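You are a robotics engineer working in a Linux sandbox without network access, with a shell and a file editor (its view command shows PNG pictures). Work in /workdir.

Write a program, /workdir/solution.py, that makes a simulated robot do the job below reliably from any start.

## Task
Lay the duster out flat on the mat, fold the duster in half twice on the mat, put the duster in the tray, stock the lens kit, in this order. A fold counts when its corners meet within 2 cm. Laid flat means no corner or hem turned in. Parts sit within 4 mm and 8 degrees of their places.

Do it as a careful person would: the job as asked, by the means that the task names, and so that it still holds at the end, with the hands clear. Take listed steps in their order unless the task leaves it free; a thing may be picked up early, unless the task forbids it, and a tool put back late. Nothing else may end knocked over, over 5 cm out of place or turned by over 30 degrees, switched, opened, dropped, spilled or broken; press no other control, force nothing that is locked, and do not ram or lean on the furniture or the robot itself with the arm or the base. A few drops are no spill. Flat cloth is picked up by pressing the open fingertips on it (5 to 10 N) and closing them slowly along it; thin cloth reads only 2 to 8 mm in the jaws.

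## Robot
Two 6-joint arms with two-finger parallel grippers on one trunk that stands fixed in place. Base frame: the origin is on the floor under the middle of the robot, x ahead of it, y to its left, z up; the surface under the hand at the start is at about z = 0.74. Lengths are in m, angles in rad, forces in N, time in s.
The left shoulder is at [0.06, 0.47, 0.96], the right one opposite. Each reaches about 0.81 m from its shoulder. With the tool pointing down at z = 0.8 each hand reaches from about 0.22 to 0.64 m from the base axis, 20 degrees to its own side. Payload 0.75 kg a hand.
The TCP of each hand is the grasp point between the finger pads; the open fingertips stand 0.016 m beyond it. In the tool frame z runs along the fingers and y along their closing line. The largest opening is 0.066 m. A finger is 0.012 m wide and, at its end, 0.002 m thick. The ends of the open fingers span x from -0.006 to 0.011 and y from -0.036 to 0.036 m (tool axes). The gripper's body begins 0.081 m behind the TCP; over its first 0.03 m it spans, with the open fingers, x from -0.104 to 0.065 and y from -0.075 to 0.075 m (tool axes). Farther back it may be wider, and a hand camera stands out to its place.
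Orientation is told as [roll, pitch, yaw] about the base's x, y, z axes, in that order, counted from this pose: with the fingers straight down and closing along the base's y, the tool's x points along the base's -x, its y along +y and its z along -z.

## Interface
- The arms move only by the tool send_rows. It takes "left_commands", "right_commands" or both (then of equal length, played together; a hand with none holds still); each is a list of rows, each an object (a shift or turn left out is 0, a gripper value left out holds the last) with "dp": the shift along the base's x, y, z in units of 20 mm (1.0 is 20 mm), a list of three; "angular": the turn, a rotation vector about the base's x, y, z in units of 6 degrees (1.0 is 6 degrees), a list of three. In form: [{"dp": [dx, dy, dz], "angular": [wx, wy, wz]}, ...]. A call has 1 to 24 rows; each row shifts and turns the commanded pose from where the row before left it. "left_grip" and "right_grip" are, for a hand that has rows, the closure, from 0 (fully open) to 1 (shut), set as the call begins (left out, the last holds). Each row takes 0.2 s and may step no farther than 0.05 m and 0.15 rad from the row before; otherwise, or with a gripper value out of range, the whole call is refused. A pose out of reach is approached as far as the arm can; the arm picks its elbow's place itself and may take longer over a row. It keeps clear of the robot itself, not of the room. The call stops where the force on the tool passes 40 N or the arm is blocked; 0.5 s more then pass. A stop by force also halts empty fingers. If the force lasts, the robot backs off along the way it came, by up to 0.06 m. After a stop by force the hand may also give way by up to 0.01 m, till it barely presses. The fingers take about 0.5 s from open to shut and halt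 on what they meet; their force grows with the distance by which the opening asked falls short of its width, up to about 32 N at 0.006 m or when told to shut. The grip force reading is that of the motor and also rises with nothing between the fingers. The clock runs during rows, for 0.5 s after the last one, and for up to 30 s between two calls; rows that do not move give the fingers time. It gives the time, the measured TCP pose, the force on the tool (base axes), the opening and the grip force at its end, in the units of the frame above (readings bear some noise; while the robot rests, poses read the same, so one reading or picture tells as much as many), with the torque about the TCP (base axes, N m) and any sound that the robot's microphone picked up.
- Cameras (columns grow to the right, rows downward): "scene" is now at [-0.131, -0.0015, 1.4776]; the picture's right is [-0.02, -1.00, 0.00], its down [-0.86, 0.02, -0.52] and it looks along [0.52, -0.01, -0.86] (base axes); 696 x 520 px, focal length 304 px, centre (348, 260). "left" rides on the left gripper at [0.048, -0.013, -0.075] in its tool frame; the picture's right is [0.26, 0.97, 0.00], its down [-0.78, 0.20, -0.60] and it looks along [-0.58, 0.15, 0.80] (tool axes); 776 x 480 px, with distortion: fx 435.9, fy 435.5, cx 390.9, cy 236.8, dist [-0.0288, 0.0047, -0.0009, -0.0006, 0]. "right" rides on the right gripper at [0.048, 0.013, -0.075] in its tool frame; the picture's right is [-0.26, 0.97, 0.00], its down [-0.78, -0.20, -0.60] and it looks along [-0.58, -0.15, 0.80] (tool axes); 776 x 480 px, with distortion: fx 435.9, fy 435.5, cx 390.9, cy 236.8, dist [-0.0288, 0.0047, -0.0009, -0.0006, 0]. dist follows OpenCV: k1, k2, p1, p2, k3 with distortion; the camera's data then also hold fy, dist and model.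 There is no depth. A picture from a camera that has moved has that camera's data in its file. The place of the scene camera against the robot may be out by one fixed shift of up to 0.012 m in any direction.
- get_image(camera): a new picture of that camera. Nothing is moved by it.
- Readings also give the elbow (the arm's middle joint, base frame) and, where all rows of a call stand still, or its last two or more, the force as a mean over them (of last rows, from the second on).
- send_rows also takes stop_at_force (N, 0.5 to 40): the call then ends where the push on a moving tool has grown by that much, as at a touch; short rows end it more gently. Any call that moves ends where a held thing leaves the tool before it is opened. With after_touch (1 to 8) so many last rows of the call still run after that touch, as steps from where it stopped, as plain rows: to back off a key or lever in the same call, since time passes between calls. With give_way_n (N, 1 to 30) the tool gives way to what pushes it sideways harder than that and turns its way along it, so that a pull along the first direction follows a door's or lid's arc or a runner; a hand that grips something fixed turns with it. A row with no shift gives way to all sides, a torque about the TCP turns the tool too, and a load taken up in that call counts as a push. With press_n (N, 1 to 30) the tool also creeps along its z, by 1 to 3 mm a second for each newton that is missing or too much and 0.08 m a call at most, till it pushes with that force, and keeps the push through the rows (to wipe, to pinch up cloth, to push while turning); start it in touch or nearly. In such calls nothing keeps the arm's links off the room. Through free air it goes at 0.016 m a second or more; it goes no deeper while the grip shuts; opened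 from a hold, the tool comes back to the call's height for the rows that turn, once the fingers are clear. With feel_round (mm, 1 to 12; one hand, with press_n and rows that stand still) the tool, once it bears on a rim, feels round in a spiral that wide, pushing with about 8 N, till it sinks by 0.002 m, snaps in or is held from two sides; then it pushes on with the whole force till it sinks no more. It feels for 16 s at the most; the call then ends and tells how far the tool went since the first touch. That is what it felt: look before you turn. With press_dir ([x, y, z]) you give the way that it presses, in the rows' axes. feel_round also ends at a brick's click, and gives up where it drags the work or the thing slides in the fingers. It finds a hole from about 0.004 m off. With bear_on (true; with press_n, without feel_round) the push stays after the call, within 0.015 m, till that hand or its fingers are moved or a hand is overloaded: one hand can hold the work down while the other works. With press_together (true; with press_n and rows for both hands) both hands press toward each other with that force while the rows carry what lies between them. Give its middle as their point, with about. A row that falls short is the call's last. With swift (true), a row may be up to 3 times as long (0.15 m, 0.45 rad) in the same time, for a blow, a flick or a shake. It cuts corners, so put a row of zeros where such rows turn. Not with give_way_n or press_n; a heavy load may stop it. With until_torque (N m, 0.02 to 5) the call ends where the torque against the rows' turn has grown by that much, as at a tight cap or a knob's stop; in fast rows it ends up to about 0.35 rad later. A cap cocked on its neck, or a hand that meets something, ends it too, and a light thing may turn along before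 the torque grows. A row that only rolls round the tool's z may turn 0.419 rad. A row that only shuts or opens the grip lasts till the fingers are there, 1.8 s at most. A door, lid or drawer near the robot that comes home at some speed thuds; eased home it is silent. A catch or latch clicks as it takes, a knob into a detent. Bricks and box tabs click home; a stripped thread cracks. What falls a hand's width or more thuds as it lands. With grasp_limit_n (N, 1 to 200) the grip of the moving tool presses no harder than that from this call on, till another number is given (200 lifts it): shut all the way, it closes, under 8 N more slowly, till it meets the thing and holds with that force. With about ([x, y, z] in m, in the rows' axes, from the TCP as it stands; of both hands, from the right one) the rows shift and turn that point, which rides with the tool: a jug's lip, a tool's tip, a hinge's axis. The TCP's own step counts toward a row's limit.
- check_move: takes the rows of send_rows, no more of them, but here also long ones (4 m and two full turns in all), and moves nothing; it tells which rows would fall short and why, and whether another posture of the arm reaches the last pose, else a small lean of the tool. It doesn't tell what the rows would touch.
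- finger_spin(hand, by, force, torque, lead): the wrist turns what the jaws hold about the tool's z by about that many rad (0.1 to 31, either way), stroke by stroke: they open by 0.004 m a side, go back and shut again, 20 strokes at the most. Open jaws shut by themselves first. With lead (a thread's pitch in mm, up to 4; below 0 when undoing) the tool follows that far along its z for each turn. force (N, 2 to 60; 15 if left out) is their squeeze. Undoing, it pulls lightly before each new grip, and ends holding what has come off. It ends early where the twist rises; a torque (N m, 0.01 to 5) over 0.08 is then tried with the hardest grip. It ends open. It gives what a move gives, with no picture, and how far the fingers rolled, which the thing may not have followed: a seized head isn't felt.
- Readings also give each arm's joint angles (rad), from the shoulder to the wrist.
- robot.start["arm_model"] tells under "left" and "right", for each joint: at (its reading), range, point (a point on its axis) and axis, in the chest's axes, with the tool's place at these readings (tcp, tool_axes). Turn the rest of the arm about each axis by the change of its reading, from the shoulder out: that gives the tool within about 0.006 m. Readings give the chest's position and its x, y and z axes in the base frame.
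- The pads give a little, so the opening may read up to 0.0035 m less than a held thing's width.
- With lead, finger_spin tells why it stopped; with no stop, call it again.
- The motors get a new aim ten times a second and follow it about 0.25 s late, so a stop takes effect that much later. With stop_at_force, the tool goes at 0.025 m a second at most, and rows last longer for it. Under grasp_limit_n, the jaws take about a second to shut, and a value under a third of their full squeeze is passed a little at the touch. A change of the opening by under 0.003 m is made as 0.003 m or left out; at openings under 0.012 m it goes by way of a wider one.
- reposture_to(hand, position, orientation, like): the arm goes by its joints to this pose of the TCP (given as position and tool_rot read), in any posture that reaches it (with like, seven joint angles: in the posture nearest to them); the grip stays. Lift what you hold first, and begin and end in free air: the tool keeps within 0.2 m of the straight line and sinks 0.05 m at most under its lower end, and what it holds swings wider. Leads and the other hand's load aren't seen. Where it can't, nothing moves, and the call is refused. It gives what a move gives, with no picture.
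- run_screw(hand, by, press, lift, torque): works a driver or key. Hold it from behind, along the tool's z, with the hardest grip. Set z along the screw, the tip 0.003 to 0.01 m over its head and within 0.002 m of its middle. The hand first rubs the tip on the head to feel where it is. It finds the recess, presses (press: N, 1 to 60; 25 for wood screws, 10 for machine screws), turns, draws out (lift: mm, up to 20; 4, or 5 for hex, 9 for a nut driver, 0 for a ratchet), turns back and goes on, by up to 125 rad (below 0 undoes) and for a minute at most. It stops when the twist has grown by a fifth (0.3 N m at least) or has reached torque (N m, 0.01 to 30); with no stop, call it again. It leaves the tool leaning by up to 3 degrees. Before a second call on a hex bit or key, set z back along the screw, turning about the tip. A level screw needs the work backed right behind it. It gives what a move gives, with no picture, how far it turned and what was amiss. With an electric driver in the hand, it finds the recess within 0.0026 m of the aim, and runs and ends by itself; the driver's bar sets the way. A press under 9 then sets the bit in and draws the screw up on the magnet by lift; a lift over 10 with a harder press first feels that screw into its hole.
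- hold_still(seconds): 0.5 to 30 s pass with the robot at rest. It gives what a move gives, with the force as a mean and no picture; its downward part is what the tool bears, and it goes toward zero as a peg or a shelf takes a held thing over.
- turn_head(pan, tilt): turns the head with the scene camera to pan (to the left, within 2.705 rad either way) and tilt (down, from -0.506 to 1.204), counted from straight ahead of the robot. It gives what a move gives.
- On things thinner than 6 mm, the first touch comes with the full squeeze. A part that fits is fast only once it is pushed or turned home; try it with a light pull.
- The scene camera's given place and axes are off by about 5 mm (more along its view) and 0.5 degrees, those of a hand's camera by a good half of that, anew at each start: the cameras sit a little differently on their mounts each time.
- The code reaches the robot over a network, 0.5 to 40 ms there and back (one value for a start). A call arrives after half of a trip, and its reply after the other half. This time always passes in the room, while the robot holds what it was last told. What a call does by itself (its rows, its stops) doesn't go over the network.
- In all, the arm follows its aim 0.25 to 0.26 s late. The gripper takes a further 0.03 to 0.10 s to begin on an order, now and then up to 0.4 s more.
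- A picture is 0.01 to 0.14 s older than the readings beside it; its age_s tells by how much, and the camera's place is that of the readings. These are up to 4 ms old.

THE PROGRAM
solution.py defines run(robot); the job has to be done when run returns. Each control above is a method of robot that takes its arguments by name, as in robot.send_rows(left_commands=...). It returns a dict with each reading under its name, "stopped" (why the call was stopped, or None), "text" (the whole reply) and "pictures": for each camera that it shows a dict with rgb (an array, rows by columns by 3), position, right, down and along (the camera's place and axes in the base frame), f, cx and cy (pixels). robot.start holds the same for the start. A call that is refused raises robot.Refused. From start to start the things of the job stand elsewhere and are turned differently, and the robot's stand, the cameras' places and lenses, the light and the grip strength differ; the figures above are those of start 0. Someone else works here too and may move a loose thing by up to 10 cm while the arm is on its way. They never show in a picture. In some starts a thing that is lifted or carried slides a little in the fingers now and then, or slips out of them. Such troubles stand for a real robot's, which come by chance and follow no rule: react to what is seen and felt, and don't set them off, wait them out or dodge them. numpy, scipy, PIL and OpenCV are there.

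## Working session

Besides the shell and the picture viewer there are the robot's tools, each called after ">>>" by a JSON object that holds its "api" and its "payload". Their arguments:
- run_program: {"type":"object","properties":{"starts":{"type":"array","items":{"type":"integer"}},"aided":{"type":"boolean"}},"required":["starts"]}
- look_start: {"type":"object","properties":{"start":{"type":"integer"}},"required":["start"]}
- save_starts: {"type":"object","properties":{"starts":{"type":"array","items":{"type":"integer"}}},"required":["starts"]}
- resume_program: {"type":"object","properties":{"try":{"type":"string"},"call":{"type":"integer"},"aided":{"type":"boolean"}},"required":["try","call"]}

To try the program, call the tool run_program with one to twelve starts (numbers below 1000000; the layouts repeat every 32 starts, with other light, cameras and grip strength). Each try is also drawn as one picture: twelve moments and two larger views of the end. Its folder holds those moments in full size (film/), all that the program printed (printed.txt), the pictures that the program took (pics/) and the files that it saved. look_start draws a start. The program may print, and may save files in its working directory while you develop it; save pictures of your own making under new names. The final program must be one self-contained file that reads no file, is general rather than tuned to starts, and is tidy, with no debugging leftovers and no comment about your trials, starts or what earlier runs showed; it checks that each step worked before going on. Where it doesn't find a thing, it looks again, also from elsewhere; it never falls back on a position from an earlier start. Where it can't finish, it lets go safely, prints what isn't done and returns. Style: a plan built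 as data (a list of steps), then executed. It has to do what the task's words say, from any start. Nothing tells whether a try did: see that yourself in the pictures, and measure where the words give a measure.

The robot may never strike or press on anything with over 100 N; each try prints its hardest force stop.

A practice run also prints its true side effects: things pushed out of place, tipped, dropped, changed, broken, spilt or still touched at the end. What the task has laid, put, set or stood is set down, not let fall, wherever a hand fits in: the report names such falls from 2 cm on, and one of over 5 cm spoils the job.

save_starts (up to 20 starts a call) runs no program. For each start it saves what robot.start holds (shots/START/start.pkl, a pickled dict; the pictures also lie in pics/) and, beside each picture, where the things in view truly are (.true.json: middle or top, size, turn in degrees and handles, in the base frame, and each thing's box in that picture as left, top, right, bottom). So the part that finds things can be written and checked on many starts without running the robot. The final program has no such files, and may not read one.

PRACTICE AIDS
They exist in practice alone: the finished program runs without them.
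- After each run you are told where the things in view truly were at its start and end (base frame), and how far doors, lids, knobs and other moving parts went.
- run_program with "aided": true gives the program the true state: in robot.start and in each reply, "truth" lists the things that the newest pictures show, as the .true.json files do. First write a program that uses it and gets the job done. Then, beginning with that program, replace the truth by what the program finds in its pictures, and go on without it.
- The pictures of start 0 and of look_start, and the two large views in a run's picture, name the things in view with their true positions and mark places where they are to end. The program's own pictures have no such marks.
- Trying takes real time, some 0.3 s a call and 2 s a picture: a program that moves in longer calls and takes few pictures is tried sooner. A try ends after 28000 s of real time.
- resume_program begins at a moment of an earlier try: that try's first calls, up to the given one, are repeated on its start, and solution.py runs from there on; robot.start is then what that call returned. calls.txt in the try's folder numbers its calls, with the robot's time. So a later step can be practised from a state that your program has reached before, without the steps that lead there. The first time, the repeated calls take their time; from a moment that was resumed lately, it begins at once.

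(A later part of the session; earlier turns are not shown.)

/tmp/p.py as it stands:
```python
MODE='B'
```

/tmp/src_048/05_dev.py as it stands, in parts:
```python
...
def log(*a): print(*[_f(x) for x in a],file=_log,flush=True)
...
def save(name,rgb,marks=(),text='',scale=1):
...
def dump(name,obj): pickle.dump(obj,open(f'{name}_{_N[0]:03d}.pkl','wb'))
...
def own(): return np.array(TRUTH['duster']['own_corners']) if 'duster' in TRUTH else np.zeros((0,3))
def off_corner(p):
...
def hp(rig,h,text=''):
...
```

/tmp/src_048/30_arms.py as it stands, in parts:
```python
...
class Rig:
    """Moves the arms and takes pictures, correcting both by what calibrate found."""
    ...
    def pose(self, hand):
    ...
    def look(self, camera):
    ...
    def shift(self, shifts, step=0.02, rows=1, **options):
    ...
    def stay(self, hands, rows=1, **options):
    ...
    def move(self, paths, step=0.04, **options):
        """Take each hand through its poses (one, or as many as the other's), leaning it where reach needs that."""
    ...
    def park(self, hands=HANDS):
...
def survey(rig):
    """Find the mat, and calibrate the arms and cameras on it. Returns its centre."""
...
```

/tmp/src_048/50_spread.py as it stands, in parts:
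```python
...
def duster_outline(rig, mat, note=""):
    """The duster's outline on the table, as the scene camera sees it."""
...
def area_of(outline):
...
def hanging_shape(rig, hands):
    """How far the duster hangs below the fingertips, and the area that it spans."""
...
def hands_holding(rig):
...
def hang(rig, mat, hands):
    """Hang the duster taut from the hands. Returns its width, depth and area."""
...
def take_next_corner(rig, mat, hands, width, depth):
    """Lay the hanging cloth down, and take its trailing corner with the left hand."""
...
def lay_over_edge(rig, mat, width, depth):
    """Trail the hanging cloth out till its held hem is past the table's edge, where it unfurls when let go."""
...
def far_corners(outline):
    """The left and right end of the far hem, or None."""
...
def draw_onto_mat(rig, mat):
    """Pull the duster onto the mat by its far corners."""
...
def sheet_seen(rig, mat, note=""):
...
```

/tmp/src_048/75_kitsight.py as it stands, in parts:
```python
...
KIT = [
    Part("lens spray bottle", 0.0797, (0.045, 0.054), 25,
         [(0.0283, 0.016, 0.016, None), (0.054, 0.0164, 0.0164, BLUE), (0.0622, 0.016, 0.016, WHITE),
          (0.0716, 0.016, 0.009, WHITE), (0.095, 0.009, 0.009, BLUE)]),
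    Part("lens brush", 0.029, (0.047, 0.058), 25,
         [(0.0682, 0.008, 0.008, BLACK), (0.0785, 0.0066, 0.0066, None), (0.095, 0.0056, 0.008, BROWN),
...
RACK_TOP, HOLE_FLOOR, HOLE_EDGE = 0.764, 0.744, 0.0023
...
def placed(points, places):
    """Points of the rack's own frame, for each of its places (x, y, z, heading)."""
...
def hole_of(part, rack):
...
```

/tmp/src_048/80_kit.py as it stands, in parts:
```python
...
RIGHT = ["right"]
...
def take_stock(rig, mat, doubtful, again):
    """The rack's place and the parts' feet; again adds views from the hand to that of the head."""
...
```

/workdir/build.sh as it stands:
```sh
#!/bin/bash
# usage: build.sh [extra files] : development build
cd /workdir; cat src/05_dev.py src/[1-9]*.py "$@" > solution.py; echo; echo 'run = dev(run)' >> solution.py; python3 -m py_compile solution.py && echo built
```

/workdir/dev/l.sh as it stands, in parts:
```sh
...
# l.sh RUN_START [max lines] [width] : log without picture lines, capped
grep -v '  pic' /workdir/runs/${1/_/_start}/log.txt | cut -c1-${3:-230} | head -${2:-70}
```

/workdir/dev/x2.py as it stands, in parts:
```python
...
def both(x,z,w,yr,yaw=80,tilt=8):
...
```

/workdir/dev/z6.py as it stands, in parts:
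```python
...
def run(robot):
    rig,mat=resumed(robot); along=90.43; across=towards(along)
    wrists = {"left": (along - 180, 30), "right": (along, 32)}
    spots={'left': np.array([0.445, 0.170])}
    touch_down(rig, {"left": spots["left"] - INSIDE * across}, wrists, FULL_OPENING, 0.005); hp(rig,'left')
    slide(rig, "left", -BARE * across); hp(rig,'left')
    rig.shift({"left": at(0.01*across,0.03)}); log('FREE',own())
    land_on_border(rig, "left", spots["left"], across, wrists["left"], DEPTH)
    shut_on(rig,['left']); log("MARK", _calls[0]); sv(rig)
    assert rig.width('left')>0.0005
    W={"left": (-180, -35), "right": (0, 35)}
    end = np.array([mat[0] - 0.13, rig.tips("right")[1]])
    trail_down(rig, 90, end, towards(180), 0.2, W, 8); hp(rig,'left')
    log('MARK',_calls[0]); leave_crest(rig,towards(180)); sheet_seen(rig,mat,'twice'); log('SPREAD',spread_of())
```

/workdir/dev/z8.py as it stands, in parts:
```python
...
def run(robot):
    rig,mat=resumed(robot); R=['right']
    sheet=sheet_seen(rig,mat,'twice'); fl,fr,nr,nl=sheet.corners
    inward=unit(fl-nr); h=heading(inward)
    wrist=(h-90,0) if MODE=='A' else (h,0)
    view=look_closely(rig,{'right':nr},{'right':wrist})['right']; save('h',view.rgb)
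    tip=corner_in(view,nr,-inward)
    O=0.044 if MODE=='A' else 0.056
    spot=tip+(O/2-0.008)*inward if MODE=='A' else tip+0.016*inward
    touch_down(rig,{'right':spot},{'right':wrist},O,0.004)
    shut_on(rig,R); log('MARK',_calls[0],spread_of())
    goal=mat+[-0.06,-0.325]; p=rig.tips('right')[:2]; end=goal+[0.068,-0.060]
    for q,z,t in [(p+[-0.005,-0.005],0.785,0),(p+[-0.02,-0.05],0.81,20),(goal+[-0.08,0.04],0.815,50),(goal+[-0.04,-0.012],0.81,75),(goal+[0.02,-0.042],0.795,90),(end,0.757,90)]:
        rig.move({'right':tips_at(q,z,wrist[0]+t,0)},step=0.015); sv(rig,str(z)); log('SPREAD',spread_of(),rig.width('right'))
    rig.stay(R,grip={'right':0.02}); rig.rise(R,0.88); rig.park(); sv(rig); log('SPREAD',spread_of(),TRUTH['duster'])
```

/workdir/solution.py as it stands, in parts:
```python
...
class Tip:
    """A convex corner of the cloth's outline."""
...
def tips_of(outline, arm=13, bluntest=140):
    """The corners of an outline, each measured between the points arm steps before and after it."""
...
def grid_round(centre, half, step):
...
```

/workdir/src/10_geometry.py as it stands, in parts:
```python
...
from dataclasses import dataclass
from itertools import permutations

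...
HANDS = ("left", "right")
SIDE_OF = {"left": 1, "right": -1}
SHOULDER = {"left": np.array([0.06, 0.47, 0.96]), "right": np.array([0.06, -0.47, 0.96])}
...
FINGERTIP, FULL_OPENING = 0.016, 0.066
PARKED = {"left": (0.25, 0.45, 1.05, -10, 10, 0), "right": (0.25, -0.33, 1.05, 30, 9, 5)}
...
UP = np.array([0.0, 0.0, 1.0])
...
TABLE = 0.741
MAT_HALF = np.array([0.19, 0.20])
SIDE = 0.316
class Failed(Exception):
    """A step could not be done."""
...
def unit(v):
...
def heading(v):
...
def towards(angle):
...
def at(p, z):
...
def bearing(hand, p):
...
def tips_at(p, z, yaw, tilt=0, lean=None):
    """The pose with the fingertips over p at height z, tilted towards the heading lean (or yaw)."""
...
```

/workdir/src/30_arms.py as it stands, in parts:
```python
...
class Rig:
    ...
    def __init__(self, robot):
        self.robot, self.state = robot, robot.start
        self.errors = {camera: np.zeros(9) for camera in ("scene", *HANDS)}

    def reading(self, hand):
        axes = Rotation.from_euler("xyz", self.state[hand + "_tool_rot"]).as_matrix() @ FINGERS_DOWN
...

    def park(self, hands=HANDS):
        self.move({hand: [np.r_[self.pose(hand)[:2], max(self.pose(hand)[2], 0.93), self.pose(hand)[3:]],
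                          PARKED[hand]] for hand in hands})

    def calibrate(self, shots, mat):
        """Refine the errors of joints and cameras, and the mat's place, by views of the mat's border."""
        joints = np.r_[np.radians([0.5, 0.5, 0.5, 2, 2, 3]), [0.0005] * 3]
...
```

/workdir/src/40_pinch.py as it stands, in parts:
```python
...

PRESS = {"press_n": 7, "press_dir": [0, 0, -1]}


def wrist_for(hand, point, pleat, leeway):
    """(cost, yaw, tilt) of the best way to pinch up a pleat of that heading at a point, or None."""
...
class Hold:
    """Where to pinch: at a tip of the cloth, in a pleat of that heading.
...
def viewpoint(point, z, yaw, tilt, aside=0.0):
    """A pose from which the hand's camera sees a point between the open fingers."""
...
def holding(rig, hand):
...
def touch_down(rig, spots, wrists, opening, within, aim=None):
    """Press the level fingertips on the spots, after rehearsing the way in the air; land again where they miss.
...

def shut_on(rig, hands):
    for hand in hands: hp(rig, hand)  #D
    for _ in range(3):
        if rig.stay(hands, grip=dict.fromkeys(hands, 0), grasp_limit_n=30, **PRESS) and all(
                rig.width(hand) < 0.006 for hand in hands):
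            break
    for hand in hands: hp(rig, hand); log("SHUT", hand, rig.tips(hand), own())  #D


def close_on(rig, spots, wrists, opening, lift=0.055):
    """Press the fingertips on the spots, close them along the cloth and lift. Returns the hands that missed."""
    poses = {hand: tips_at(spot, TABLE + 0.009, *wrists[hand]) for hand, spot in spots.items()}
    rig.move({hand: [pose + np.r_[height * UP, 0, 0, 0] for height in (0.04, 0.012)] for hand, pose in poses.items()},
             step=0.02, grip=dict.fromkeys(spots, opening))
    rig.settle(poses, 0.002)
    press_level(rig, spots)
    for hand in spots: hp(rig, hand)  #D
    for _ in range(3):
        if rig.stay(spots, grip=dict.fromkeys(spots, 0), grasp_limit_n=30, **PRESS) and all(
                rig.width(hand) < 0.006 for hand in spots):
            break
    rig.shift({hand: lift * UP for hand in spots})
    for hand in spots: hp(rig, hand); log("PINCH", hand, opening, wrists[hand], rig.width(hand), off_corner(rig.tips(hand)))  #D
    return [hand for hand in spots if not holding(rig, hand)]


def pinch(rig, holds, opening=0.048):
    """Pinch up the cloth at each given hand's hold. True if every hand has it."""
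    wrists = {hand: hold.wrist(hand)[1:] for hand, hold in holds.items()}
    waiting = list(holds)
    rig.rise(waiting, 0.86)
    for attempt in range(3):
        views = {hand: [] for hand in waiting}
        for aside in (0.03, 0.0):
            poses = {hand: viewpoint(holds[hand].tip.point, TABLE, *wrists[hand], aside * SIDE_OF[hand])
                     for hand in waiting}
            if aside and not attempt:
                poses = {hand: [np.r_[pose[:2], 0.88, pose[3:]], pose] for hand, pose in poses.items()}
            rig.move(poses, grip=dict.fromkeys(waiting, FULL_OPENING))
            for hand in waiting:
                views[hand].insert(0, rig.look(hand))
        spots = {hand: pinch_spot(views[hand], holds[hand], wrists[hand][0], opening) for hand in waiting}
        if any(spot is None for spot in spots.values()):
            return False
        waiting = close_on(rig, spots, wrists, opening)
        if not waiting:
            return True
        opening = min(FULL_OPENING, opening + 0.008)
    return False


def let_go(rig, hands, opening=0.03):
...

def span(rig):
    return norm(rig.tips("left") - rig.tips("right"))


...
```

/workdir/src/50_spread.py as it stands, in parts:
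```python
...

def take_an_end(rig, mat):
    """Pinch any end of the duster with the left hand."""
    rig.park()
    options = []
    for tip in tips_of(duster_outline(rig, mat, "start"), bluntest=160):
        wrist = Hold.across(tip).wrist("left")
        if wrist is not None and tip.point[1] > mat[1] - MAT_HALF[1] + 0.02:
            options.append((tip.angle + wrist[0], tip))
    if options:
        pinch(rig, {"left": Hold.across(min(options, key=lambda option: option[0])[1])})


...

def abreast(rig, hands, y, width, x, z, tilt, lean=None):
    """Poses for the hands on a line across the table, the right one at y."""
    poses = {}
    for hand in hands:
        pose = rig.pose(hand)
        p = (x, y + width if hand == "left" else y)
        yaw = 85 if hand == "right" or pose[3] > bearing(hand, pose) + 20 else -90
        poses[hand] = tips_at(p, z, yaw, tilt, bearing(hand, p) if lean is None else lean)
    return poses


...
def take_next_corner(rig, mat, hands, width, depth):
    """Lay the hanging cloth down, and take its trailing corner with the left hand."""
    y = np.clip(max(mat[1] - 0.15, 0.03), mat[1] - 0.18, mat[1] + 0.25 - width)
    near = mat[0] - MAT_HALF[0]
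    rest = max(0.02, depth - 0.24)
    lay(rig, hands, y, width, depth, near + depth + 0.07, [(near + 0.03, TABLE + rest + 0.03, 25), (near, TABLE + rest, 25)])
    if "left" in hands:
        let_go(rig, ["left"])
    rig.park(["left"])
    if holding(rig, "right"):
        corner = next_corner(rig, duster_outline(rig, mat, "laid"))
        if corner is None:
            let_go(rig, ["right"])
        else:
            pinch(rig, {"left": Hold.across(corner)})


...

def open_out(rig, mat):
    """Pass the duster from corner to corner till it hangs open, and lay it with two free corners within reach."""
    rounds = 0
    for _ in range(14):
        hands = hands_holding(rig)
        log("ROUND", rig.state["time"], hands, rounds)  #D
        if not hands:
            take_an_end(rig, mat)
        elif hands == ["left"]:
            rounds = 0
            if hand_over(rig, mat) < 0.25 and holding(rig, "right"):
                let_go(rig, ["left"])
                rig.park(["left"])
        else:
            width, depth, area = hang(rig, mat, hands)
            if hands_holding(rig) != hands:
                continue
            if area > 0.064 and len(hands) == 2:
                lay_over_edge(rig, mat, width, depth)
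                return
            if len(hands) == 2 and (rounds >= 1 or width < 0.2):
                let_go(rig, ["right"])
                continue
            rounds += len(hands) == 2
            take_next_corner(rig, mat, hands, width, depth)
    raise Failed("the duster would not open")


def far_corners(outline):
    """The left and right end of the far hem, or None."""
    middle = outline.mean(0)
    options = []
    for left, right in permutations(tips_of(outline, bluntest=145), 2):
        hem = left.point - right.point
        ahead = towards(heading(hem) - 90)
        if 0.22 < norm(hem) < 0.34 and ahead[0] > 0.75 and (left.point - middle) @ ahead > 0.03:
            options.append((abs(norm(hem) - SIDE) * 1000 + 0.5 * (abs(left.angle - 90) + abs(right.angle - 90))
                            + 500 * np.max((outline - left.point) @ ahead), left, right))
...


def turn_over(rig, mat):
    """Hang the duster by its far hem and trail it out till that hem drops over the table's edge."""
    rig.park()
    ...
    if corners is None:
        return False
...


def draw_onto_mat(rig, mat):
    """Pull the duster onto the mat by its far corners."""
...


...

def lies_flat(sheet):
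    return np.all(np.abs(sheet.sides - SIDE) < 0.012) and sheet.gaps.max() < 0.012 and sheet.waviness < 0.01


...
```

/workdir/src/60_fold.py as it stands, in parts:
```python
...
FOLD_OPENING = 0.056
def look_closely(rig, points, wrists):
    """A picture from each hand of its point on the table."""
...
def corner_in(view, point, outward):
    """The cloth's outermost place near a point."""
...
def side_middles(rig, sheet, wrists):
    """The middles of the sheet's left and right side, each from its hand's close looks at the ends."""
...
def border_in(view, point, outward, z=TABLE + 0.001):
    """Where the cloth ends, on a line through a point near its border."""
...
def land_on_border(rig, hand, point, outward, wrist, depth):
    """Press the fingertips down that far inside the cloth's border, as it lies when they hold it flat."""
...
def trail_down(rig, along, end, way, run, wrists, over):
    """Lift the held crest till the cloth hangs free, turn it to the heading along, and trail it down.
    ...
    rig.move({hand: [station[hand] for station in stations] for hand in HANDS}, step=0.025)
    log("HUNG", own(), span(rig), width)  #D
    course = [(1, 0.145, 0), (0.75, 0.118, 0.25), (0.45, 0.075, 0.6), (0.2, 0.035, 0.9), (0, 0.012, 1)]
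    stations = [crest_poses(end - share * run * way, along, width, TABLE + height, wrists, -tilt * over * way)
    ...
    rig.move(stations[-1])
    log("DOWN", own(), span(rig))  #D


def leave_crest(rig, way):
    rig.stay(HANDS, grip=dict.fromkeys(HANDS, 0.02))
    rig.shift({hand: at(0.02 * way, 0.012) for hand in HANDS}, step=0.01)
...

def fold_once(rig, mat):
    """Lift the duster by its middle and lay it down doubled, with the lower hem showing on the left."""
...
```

```bash
cd /workdir && cp -r src /tmp/src_bak_a && python3 - <<'EOF'
import re
s=open('src/50_spread.py').read()
a=s.index('def take_an_end'); b=s.index('def abreast')
s=s[:a]+'''def clear_of_tray(mat, point):
    return point[1] > mat[1] - MAT_HALF[1] + 0.015 and point[0] > mat[0] - MAT_HALF[0] - 0.015


def take_an_end(rig, mat, outline):
    """Pinch any end of the duster with the left hand, or else its middle with the hand that gets there."""
    options = [(tip.angle + Hold.across(tip).wrist("left")[0] + 30 * rig.random.random(), tip)
               for tip in tips_of(outline, bluntest=160)
               if clear_of_tray(mat, tip.point) and Hold.across(tip).wrist("left")]
    if options:
        pinch(rig, {"left": Hold.across(min(options, key=lambda option: option[0])[1])})
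        return
    middle = max(grid_round(outline.mean(0), [0.06, 0.06], [0.01, 0.01]),
                 key=lambda p: cv2.pointPolygonTest(outline.astype(np.float32), p.tolist(), True))
    for hand in HANDS:
        wrist = wrist_for(hand, middle, bearing(hand, middle), 20)
        if wrist:
            close_on(rig, {hand: middle}, {hand: wrist[1:]}, PINCH_OPENING)
            return
    raise Failed("the duster is out of reach")


def hand_over(rig, mat):
    """Trail the duster out with the left hand and take its trailing tip, if there is room with the right."""
    landing = np.array([mat[0] - 0.15, min(mat[1] - 0.12, 0.135)])
    way = towards(45)
    rig.move({"left": [tips_at(rig.tips("left"), max(0.95, rig.tips("left")[2]), rig.pose("left")[3]),
                       tips_at([landing[0] + 0.02, 0.16], 1.23, -45, 50)]})
    rig.stay(["left"], rows=4)
    length, _ = hanging_shape(rig, ["left"])
    pulled = length - 0.11
    rig.move({"left": [tips_at(landing - 0.05 * way, TABLE + length + 0.04, -45, 40),
                       tips_at(landing + 0.04 * way, TABLE + length - 0.07, -45, 30),
                       tips_at(landing + pulled * way, TABLE + 0.06, -30, 10)]}, step=0.03)
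    for _ in range(6):
        if not holding(rig, "left"):
            return
        outline = duster_outline(rig, mat, "trailed")
        end = outline[np.argmin(outline @ way)]
        short = (landing - end) @ way
        if short < 0.015 and clear_of_tray(mat, end - 0.015):
            break
        pulled += np.clip(short, 0.02, 0.045)
        rig.move({"left": tips_at(landing + pulled * way, TABLE + 0.06, -30, 10)}, step=0.02)
    tips = [tip for tip in tips_of(outline, bluntest=150) if (tip.point - end) @ way < 0.03]
    hold = Hold.across(min(tips, key=lambda tip: (tip.point - end) @ way + 0.0004 * tip.angle, default=Tip(end, -way, 90)))
    log("HANDOVER", hold.tip.point, norm(hold.tip.point - rig.tips("left")[:2]), hold.wrist("right"), off_corner(hold.tip.point))  #D
    if norm(hold.tip.point - rig.tips("left")[:2]) > 0.26 and hold.wrist("right"):
        pinch(rig, {"right": hold})
        return
    set_down(rig, ["left"])
    if hold.wrist("left"):
        pinch(rig, {"left": hold})


'''+s[b:]
a=s.index('def open_out'); b=s.index('def far_corners')
s=s[:a]+s[b:]
a=s.index('def turn_over'); b=s.index('def draw_onto_mat')
s=s[:a]+'''def far_hem_holds(corners):
    """Holds at both ends of the far hem, in pleats that run along it."""
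    along = unit(corners[0].point - corners[1].point)
    ahead = towards(heading(along) - 90)
    return {hand: Hold(Tip(tip.point, unit(ahead + SIDE_OF[hand] * along), 90), heading(along),
                       -0.005 * ahead - 0.02 * SIDE_OF[hand] * along) for hand, tip in zip(HANDS, corners)}


def lies_square(mat, outline, corners):
    """Whether the cloth has its full width from the far hem to the table's edge."""
    hem = corners[0].point - corners[1].point
    on_table = outline[outline[:, 0] > mat[0] - MAT_HALF[0] - 0.015]
    box = cv2.minAreaRect(on_table.astype(np.float32))[1]
    log("SQUARE", norm(hem), area_of(on_table) / np.prod(box), box)  #D
    return norm(hem) > SIDE - 0.025 and area_of(on_table) > 0.92 * np.prod(box) and min(box) > 0.17


'''+s[b:]
a=s.index('def lies_flat')
s=s[:a]+'''def has_shape(sheet, mat, width, depth, leeway):
    """Whether the sheet is a plain rectangle of that size on the mat."""
    return (np.all(np.abs(sheet.sides - [width, depth] * 2) < leeway) and max(sheet.gaps.max(), sheet.waviness) < 0.016
            and np.all(np.abs(sheet.corners - mat) < MAT_HALF + 0.015))


def lies_flat(rig, mat):
    return has_shape(sheet_seen(rig, mat, "flat?"), mat, SIDE, SIDE, 0.014)


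def spread(rig, mat):
    """Pass the duster from corner to corner till it hangs open, trail it out, and draw it onto the mat."""
    corner_tried = drawn = False
    for _ in range(45):
        hands = hands_holding(rig)
        log("ROUND", rig.state["time"], _calls[0], hands, corner_tried)  #D
        rig.park([hand for hand in HANDS if hand not in hands])
        if hands == ["left"]:
            hand_over(rig, mat)
            corner_tried = False
        elif hands:
            width, depth, area = hang(rig, mat, hands)
            if hands_holding(rig) != hands:
                continue
            if len(hands) == 2 and area > 0.078:
                lay_over_edge(rig, mat, width, depth)
                drawn = False
            elif len(hands) == 2 and (corner_tried or width < 0.2):
                let_go(rig, ["right"])
            else:
                take_next_corner(rig, mat, hands, width, depth)
                corner_tried = len(hands) == 2
        else:
            outline = duster_outline(rig, mat, "free")
            corners = far_corners(outline) if area_of(outline) > 0.042 else None
            if corners and not drawn and lies_square(mat, outline, corners):
                draw_onto_mat(rig, mat)
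                drawn = True
                if lies_flat(rig, mat):
                    return
            elif corners and all(hold.wrist(hand) for hand, hold in far_hem_holds(corners).items()):
                pinch(rig, far_hem_holds(corners))
            else:
                take_an_end(rig, mat, outline)
    raise Failed("the duster would not lie flat")
'''
s=s.replace('''    if "left" in hands:
        let_go(rig, ["left"])
    rig.park(["left"])
''','''    if "left" in hands:
        set_down(rig, ["left"])
    rig.park(["left"])
''').replace('''        if corner is None:
            let_go(rig, ["right"])
''','''        if corner is None:
            set_down(rig, ["right"])
''')
open('src/50_spread.py','w').write(s)

s=open('src/40_pinch.py').read()
s=s.replace('PRESS = {"press_n": 7, "press_dir": [0, 0, -1]}','PRESS = {"press_n": 7, "press_dir": [0, 0, -1]}\nPINCH_OPENING = 0.05')
s=s.replace('def pinch(rig, holds, opening=0.048):','def pinch(rig, holds):').replace('''    waiting = list(holds)
''','''    waiting, opening = list(holds), PINCH_OPENING
''')
s=s.replace('''def span(rig):''','''def set_down(rig, hands):
    rig.move({hand: rig.pose(hand) - np.r_[max(0, rig.tips(hand)[2] - TABLE - 0.02) * UP, 0, 0, 0] for hand in hands})
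    let_go(rig, hands)


def span(rig):''')
open('src/40_pinch.py','w').write(s)

s=open('src/30_arms.py').read()
s=s.replace('''        self.errors = {camera: np.zeros(9) for camera in ("scene", *HANDS)}
''','''        self.errors = {camera: np.zeros(9) for camera in ("scene", *HANDS)}
        self.random = np.random.default_rng(0)
''')
s=s.replace('''    def park(self, hands=HANDS):
        self.move({hand: [np.r_[self.pose(hand)[:2], max(self.pose(hand)[2], 0.93), self.pose(hand)[3:]],
                          PARKED[hand]] for hand in hands})
''','''    def park(self, hands=HANDS):
        away = [hand for hand in hands if norm(self.pose(hand)[:3] - PARKED[hand][:3]) > 0.04]
        if away:
            self.move({hand: [np.r_[self.pose(hand)[:2], max(self.pose(hand)[2], 0.93), self.pose(hand)[3:]],
                              PARKED[hand]] for hand in away})
''')
open('src/30_arms.py','w').write(s)

s=open('src/60_fold.py').read()
a=s.index('def fold_once')
s=s[:a]+'''def heading_across(sheet):
    return heading(np.sum(sheet.corners * [[1], [-1], [-1], [1]], axis=0))


def side_spots(rig, sheet, wrists):
    """The places on the sheet's left and right border that lie halfway along them."""
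    middles = side_middles(rig, sheet, wrists)
    views = look_closely(rig, middles, wrists)
    return {hand: border_in(views[hand], middles[hand], SIDE_OF[hand] * towards(heading_across(sheet))) for hand in HANDS}


def require_hold(rig, hands=HANDS):
    if not all(holding(rig, hand) for hand in hands):
        raise Failed("the duster slipped")


def fold_once(rig, mat):
    """Lift the duster by its middle and lay it down doubled, with the crease on the right."""
    sheet = sheet_seen(rig, mat, "before")
    along = heading_across(sheet)
    reach = wrist_for("right", sheet.corners[1:3].mean(0) + 0.012 * towards(along), along, 0)
    if reach is None:
        raise Failed("the duster is out of reach")
    wrists = {"left": (along, 10), "right": (along, max(reach[2], 10))}
    borders = side_spots(rig, sheet, wrists)
    waiting = HANDS
    for depth in (0.011, 0.014, 0.017):
        touch_down(rig, {hand: borders[hand] - depth * SIDE_OF[hand] * towards(along) for hand in waiting},
                   wrists, FOLD_OPENING, 0.003)
        waiting = shut_on(rig, waiting)
        if not waiting:
            break
    require_hold(rig)
    near = mat[0] - MAT_HALF[0] + 0.02
    reached = SHOULDER["left"][1] - np.sqrt(0.70 ** 2 - (near + span(rig) - SHOULDER["left"][0]) ** 2)
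    end = np.array([near, max(mat[1] - MAT_HALF[1] + 0.03, reached)])
    trail_down(rig, 0, end, towards(-90), min(0.2, 0.285 - end[1]), {"left": (0, 10), "right": (0, 10)}, 20)


def lies_doubled(rig, mat):
    return has_shape(sheet_seen(rig, mat, "doubled?"), mat, SIDE / 2, SIDE, 0.018)


def slide(rig, hand, shift):
    """Slide the pressed fingertips along the table."""
    goal = rig.tips(hand)[:2] + shift
    for _ in range(4):
        way = goal - rig.tips(hand)[:2]
        if way @ unit(shift) < 0.002:
            break
        rig.shift({hand: at(way, 0)}, step=0.005, bear_on=True, **PRESS)
    log("SLID", (rig.tips(hand)[:2] - goal + shift) * 1000, own())  #D


def take_border(rig, hand, point, outward, wrist, depth):
    for deeper in (0, 0.0015, 0.003):
        land_on_border(rig, hand, point, outward, wrist, depth + deeper)
        if not shut_on(rig, [hand]):
            return
    raise Failed("the duster's edge could not be pinched")


def fold_twice(rig, mat):
    """Lift the doubled duster by its crease and its lower hem, and lay it down in four."""
    sheet = sheet_seen(rig, mat, "once")
    along = heading_across(sheet)
    across = towards(along)
    wrists = {"left": (along - 180, 30), "right": (along, 32)}
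    borders = side_spots(rig, sheet, wrists)
    rig.move({"left": viewpoint(borders["left"] + 0.04 * across, TABLE + 0.03, along - 180, 40)})
    take_border(rig, "right", borders["right"] - 0.008 * across, -across, wrists["right"], 0.005)
    # The upper layer is pushed back, so that the left hand gets the lower one, which then carries both.
    touch_down(rig, {"left": borders["left"] - 0.018 * across}, wrists, FULL_OPENING, 0.005)
    slide(rig, "left", -0.027 * across)
    rig.shift({"left": at(0.01 * across, 0.03)})
    take_border(rig, "left", borders["left"] + 0.004 * across, across, wrists["left"], 0.009)
    end = np.array([mat[0] - 0.13, rig.tips("right")[1]])
    trail_down(rig, 90, end, towards(180), 0.2, {"left": (-180, -35), "right": (0, 35)}, 8)


def lies_quartered(rig, mat):
    return has_shape(sheet_seen(rig, mat, "quartered?"), mat, SIDE / 2, SIDE / 2, 0.022)
'''
s=s.replace('''    log("HUNG", own(), span(rig), width)  #D
''','''    log("HUNG", own(), span(rig), width, [rig.width(h) for h in HANDS]); sv(rig, "hung")  #D
    require_hold(rig)
''').replace('''    log("DOWN", own(), span(rig))  #D


def leave_crest(rig, way):
''','''    log("DOWN", _calls[0], own(), span(rig))  #D
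''')
open('src/60_fold.py','w').write(s)

s=open('src/40_pinch.py').read()
a=s.index('def shut_on'); b=s.index('def close_on')
s=s[:a]+'''def shut_on(rig, hands):
    """Close the pressed fingertips along the cloth. Returns the hands that missed, opened again."""
    for hand in hands: hp(rig, hand)  #D
    for _ in range(3):
        if rig.stay(hands, grip=dict.fromkeys(hands, 0), grasp_limit_n=30, **PRESS) and all(
                rig.width(hand) < 0.006 for hand in hands):
            break
    rig.stay(hands)
    for hand in hands: hp(rig, hand); log("SHUT", _calls[0], hand, rig.width(hand), rig.state[hand + "_grip_force"], rig.tips(hand), own())  #D
    missed = [hand for hand in hands if not holding(rig, hand)]
    if missed:
        rig.shift({hand: 0.03 * UP for hand in missed}, grip=dict.fromkeys(missed, 0.02))
    return missed


'''+s[b:]
open('src/40_pinch.py','w').write(s)
EOF
cat >> src/05_dev.py <<'EOF'
def sv(rig,t=''): save('s',rig.look('scene').rgb[120:400,200:580],scale=1.5,text=t)
def spread_of():
    c=own()
    if not len(c): return None
    return (np.linalg.norm(c[:,None,:2]-c[:,:2],axis=2).max()*1000).round(), ((c-[*c[0,:2],TABLE])*1000).round().astype(int).tolist()
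def gaps():
    c=own()
    if not len(c): return None
    d=np.linalg.norm(c[:,None,:2]-c[:,:2],axis=2); return (np.sort(d,axis=1)[:,1:].max(0)*1000).round().tolist(), TRUTH['duster']['lies_open'], TRUTH['duster']['top_z']
EOF
cat > src/85_tray.py <<'EOF'


# ---------------------------------------------------------------- putting the duster in the tray

BAY, BAY_HALF = np.array([-0.140, 0.0]), 0.103
INTO_BAY = [(-0.08, 0.04, 0.805, 95), (-0.04, -0.008, 0.80, 120), (0.02, -0.036, 0.79, 135), (0.061, -0.053, 0.757, 135)]


def rack_seen(rig, mat):
    for again in (False, True):
        rack = take_stock(rig, mat, [], again)[0]
        if rack is not None:
            return rack
    raise Failed("the tray was not found")


def put_in_tray(rig, mat):
    """Draw the folded duster over the tray's rim by the corner where its creases meet, which binds all layers."""
    rack = rack_seen(rig, mat)
    sheet = sheet_seen(rig, mat, "twice")
    inward = unit(sheet.corners[0] - sheet.corners[2])
    reach = wrist_for("right", sheet.corners[2] + 0.025 * inward, heading(inward), 0)
    if reach is None:
        raise Failed("the duster is out of reach")
    wrists = {"right": reach[1:]}
    for depth in (0.016, 0.02, 0.024):
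        corner = corner_in(look_closely(rig, {"right": sheet.corners[2]}, wrists)["right"], sheet.corners[2], -inward)
        touch_down(rig, {"right": corner + depth * inward}, wrists, FOLD_OPENING, 0.004)
        if not shut_on(rig, RIGHT):
            break
    require_hold(rig, RIGHT)
    log("TAKEN", gaps())  #D
    start = rig.tips("right")[:2]
    poses = [tips_at(start - 0.007 * inward, 0.785, *reach[1:]), tips_at(start - [0.02, 0.05], 0.80, reach[1] + 20)]
    poses += [tips_at(placed(BAY + [[x, y]], rack)[0, 0], z, rack[3] + yaw) for x, y, z, yaw in INTO_BAY]
    rig.move({"right": poses}, step=0.015)
    rig.move({"right": poses[-1]})
    let_go(rig, RIGHT, 0.02)


def lies_in_tray(rig, mat):
    rack = rack_seen(rig, mat)
    middle = placed(BAY[None], rack)[0, 0, :2]
    outline = duster_outline(rig, middle, "in tray?")
    offsets = (outline - middle) @ np.c_[towards(rack[3]), towards(rack[3] + 90)]
    log("INTRAY", np.abs(offsets).max(0), area_of(outline), gaps())  #D
    return np.abs(offsets).max() < BAY_HALF + 0.02 and 0.018 < area_of(outline) < 0.031
EOF
cat > src/90_plan.py <<'EOF'


# ---------------------------------------------------------------- the job

@dataclass
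class Step:
    """A step of the job; check tells whether it has worked, and begun is the step to go back to if it is spoilt."""
    name: str
    act: callable
    check: callable
    begun: int


def make_plan():
    plan = [Step("lay the duster out flat", spread, lies_flat, 0),
            Step("fold the duster once", fold_once, lies_doubled, 0),
            Step("fold the duster again", fold_twice, lies_quartered, 0),
            Step("put the duster in the tray", put_in_tray, lies_in_tray, 0)]
    for part in KIT:
        plan.append(Step(f"stock the {part.name}", partial(stock, part=part), partial(is_stocked, part=part), len(plan)))
    return plan


def succeeds(rig, action, mat):
    try:
        return action(rig, mat) not in (False,)
    except (Failed, rig.robot.Refused) as trouble:
        print(trouble)
        log("TROUBLE", _calls[0], str(trouble)[:300])  #D
        return False


def execute(rig, mat, plan):
    """Work through the plan; returns the steps that are not done."""
    index, setbacks = 0, 0
    while index < len(plan) and setbacks < 6:
        step = plan[index]
        log("STEP", step.name, rig.state["time"], _calls[0])  #D
        if succeeds(rig, step.act, mat) and succeeds(rig, step.check, mat):
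            log("DONE", step.name, rig.state["time"], _calls[0], gaps())  #D
            if index + 1 == STOP_AFTER: return []  #D
            index += 1
            continue
        log("FAILED", step.name, rig.state["time"], _calls[0], gaps())  #D
        setbacks += 1
        if setbacks > SETBACKS: return plan[index:]  #D
        if index > step.begun and (hands_holding(rig) or not succeeds(rig, plan[index - 1].check, mat)):
            index = step.begun
    return plan[index:]


def run(robot):
    rig = Rig(robot)
    mat = survey(rig)
    log("CAL", mat.tolist(), {k: v.round(5).tolist() for k, v in rig.errors.items()}); pickle.dump((mat, rig.errors), open("cal.pkl", "wb"))  #D
    for step in execute(rig, mat, make_plan()):
        print("not done:", step.name)
EOF
cat >> src/80_kit.py <<'EOF'


def is_stocked(rig, mat, part):
    rack, feet = take_stock(rig, mat, [], False)
    return rack is not None and norm(feet[part.name] - at(hole_of(part, rack), HOLE_FLOOR)) < 0.012
EOF
sed -i 's/^from itertools import permutations/from functools import partial\nfrom itertools import permutations/' src/10_geometry.py
sed -n 112,122p src/75_kitsight.py
echo "MAXCALLS[0]=620; STOP_AFTER=4; SETBACKS=0" > /tmp/p.py; ./build.sh /tmp/p.py; python3 -m pyflakes solution.py 2>/dev/null | head
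```

```text
    return found[:3], axes_of(found[None])[0], quality


def placed(points, places):
    """Points of the rack's own frame, for each of its places (x, y, z, heading)."""
    x, y, z, angle = np.atleast_2d(places).T[..., None]
    c, s = towards(angle)
    return np.stack(np.broadcast_arrays(x + c * points[:, 0] - s * points[:, 1],
                                        y + s * points[:, 0] + c * points[:, 1], z), -1)



built
```

```bash
cd /workdir && sed -i 's/rig.shift({hand: 0.03 \* UP for hand in missed}, grip=dict.fromkeys(missed, 0.02))/rig.shift({hand: 0.04 * UP for hand in missed})/' src/40_pinch.py && ./build.sh /tmp/p.py && cat > dev/r.sh <<'EOF'
#!/bin/bash
# r.sh RUN : one-line history per start
cd /workdir/runs; for d in $(ls -d $1_start* | sort -t t -k3 -n); do echo -n "${d#*start}: "; python3 - $d <<'PY'
import sys,re
out=[]
for l in open(sys.argv[1]+'/log.txt'):
    l=l.strip()
    if l.startswith('ROUND'): out.append({'[]':'-',"['left']":'L',"['right']":'R'}.get(l[l.index('['):l.index(']')+1],'B'))
    elif re.match(r'pic s_\d+ D=',l) and out and out[-1]=='B': out[-1]+=re.search(r'A=0\.(\d+)',l).group(1)
    elif l.startswith('DRAW') and out[-1]!='d': out.append('d')
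    elif l.startswith(('DONE','FAILED')):
        m=re.match(r'(\w+) (.*?) ([\d.]+) (\d+) (.*)',l); out.append(f"\n     {m[1]} {m[2].split()[0]}..{m[2].split()[-1]} t{float(m[3]):.0f} c{m[4]} {m[5]}")
    elif l.startswith(('TROUBLE','AssertionError')) or 'Error' in l: out.append('<'+l[:150]+'>')
print(' '.join(out))
PY
done
EOF
chmod +x dev/r.sh
```

```text
built
```

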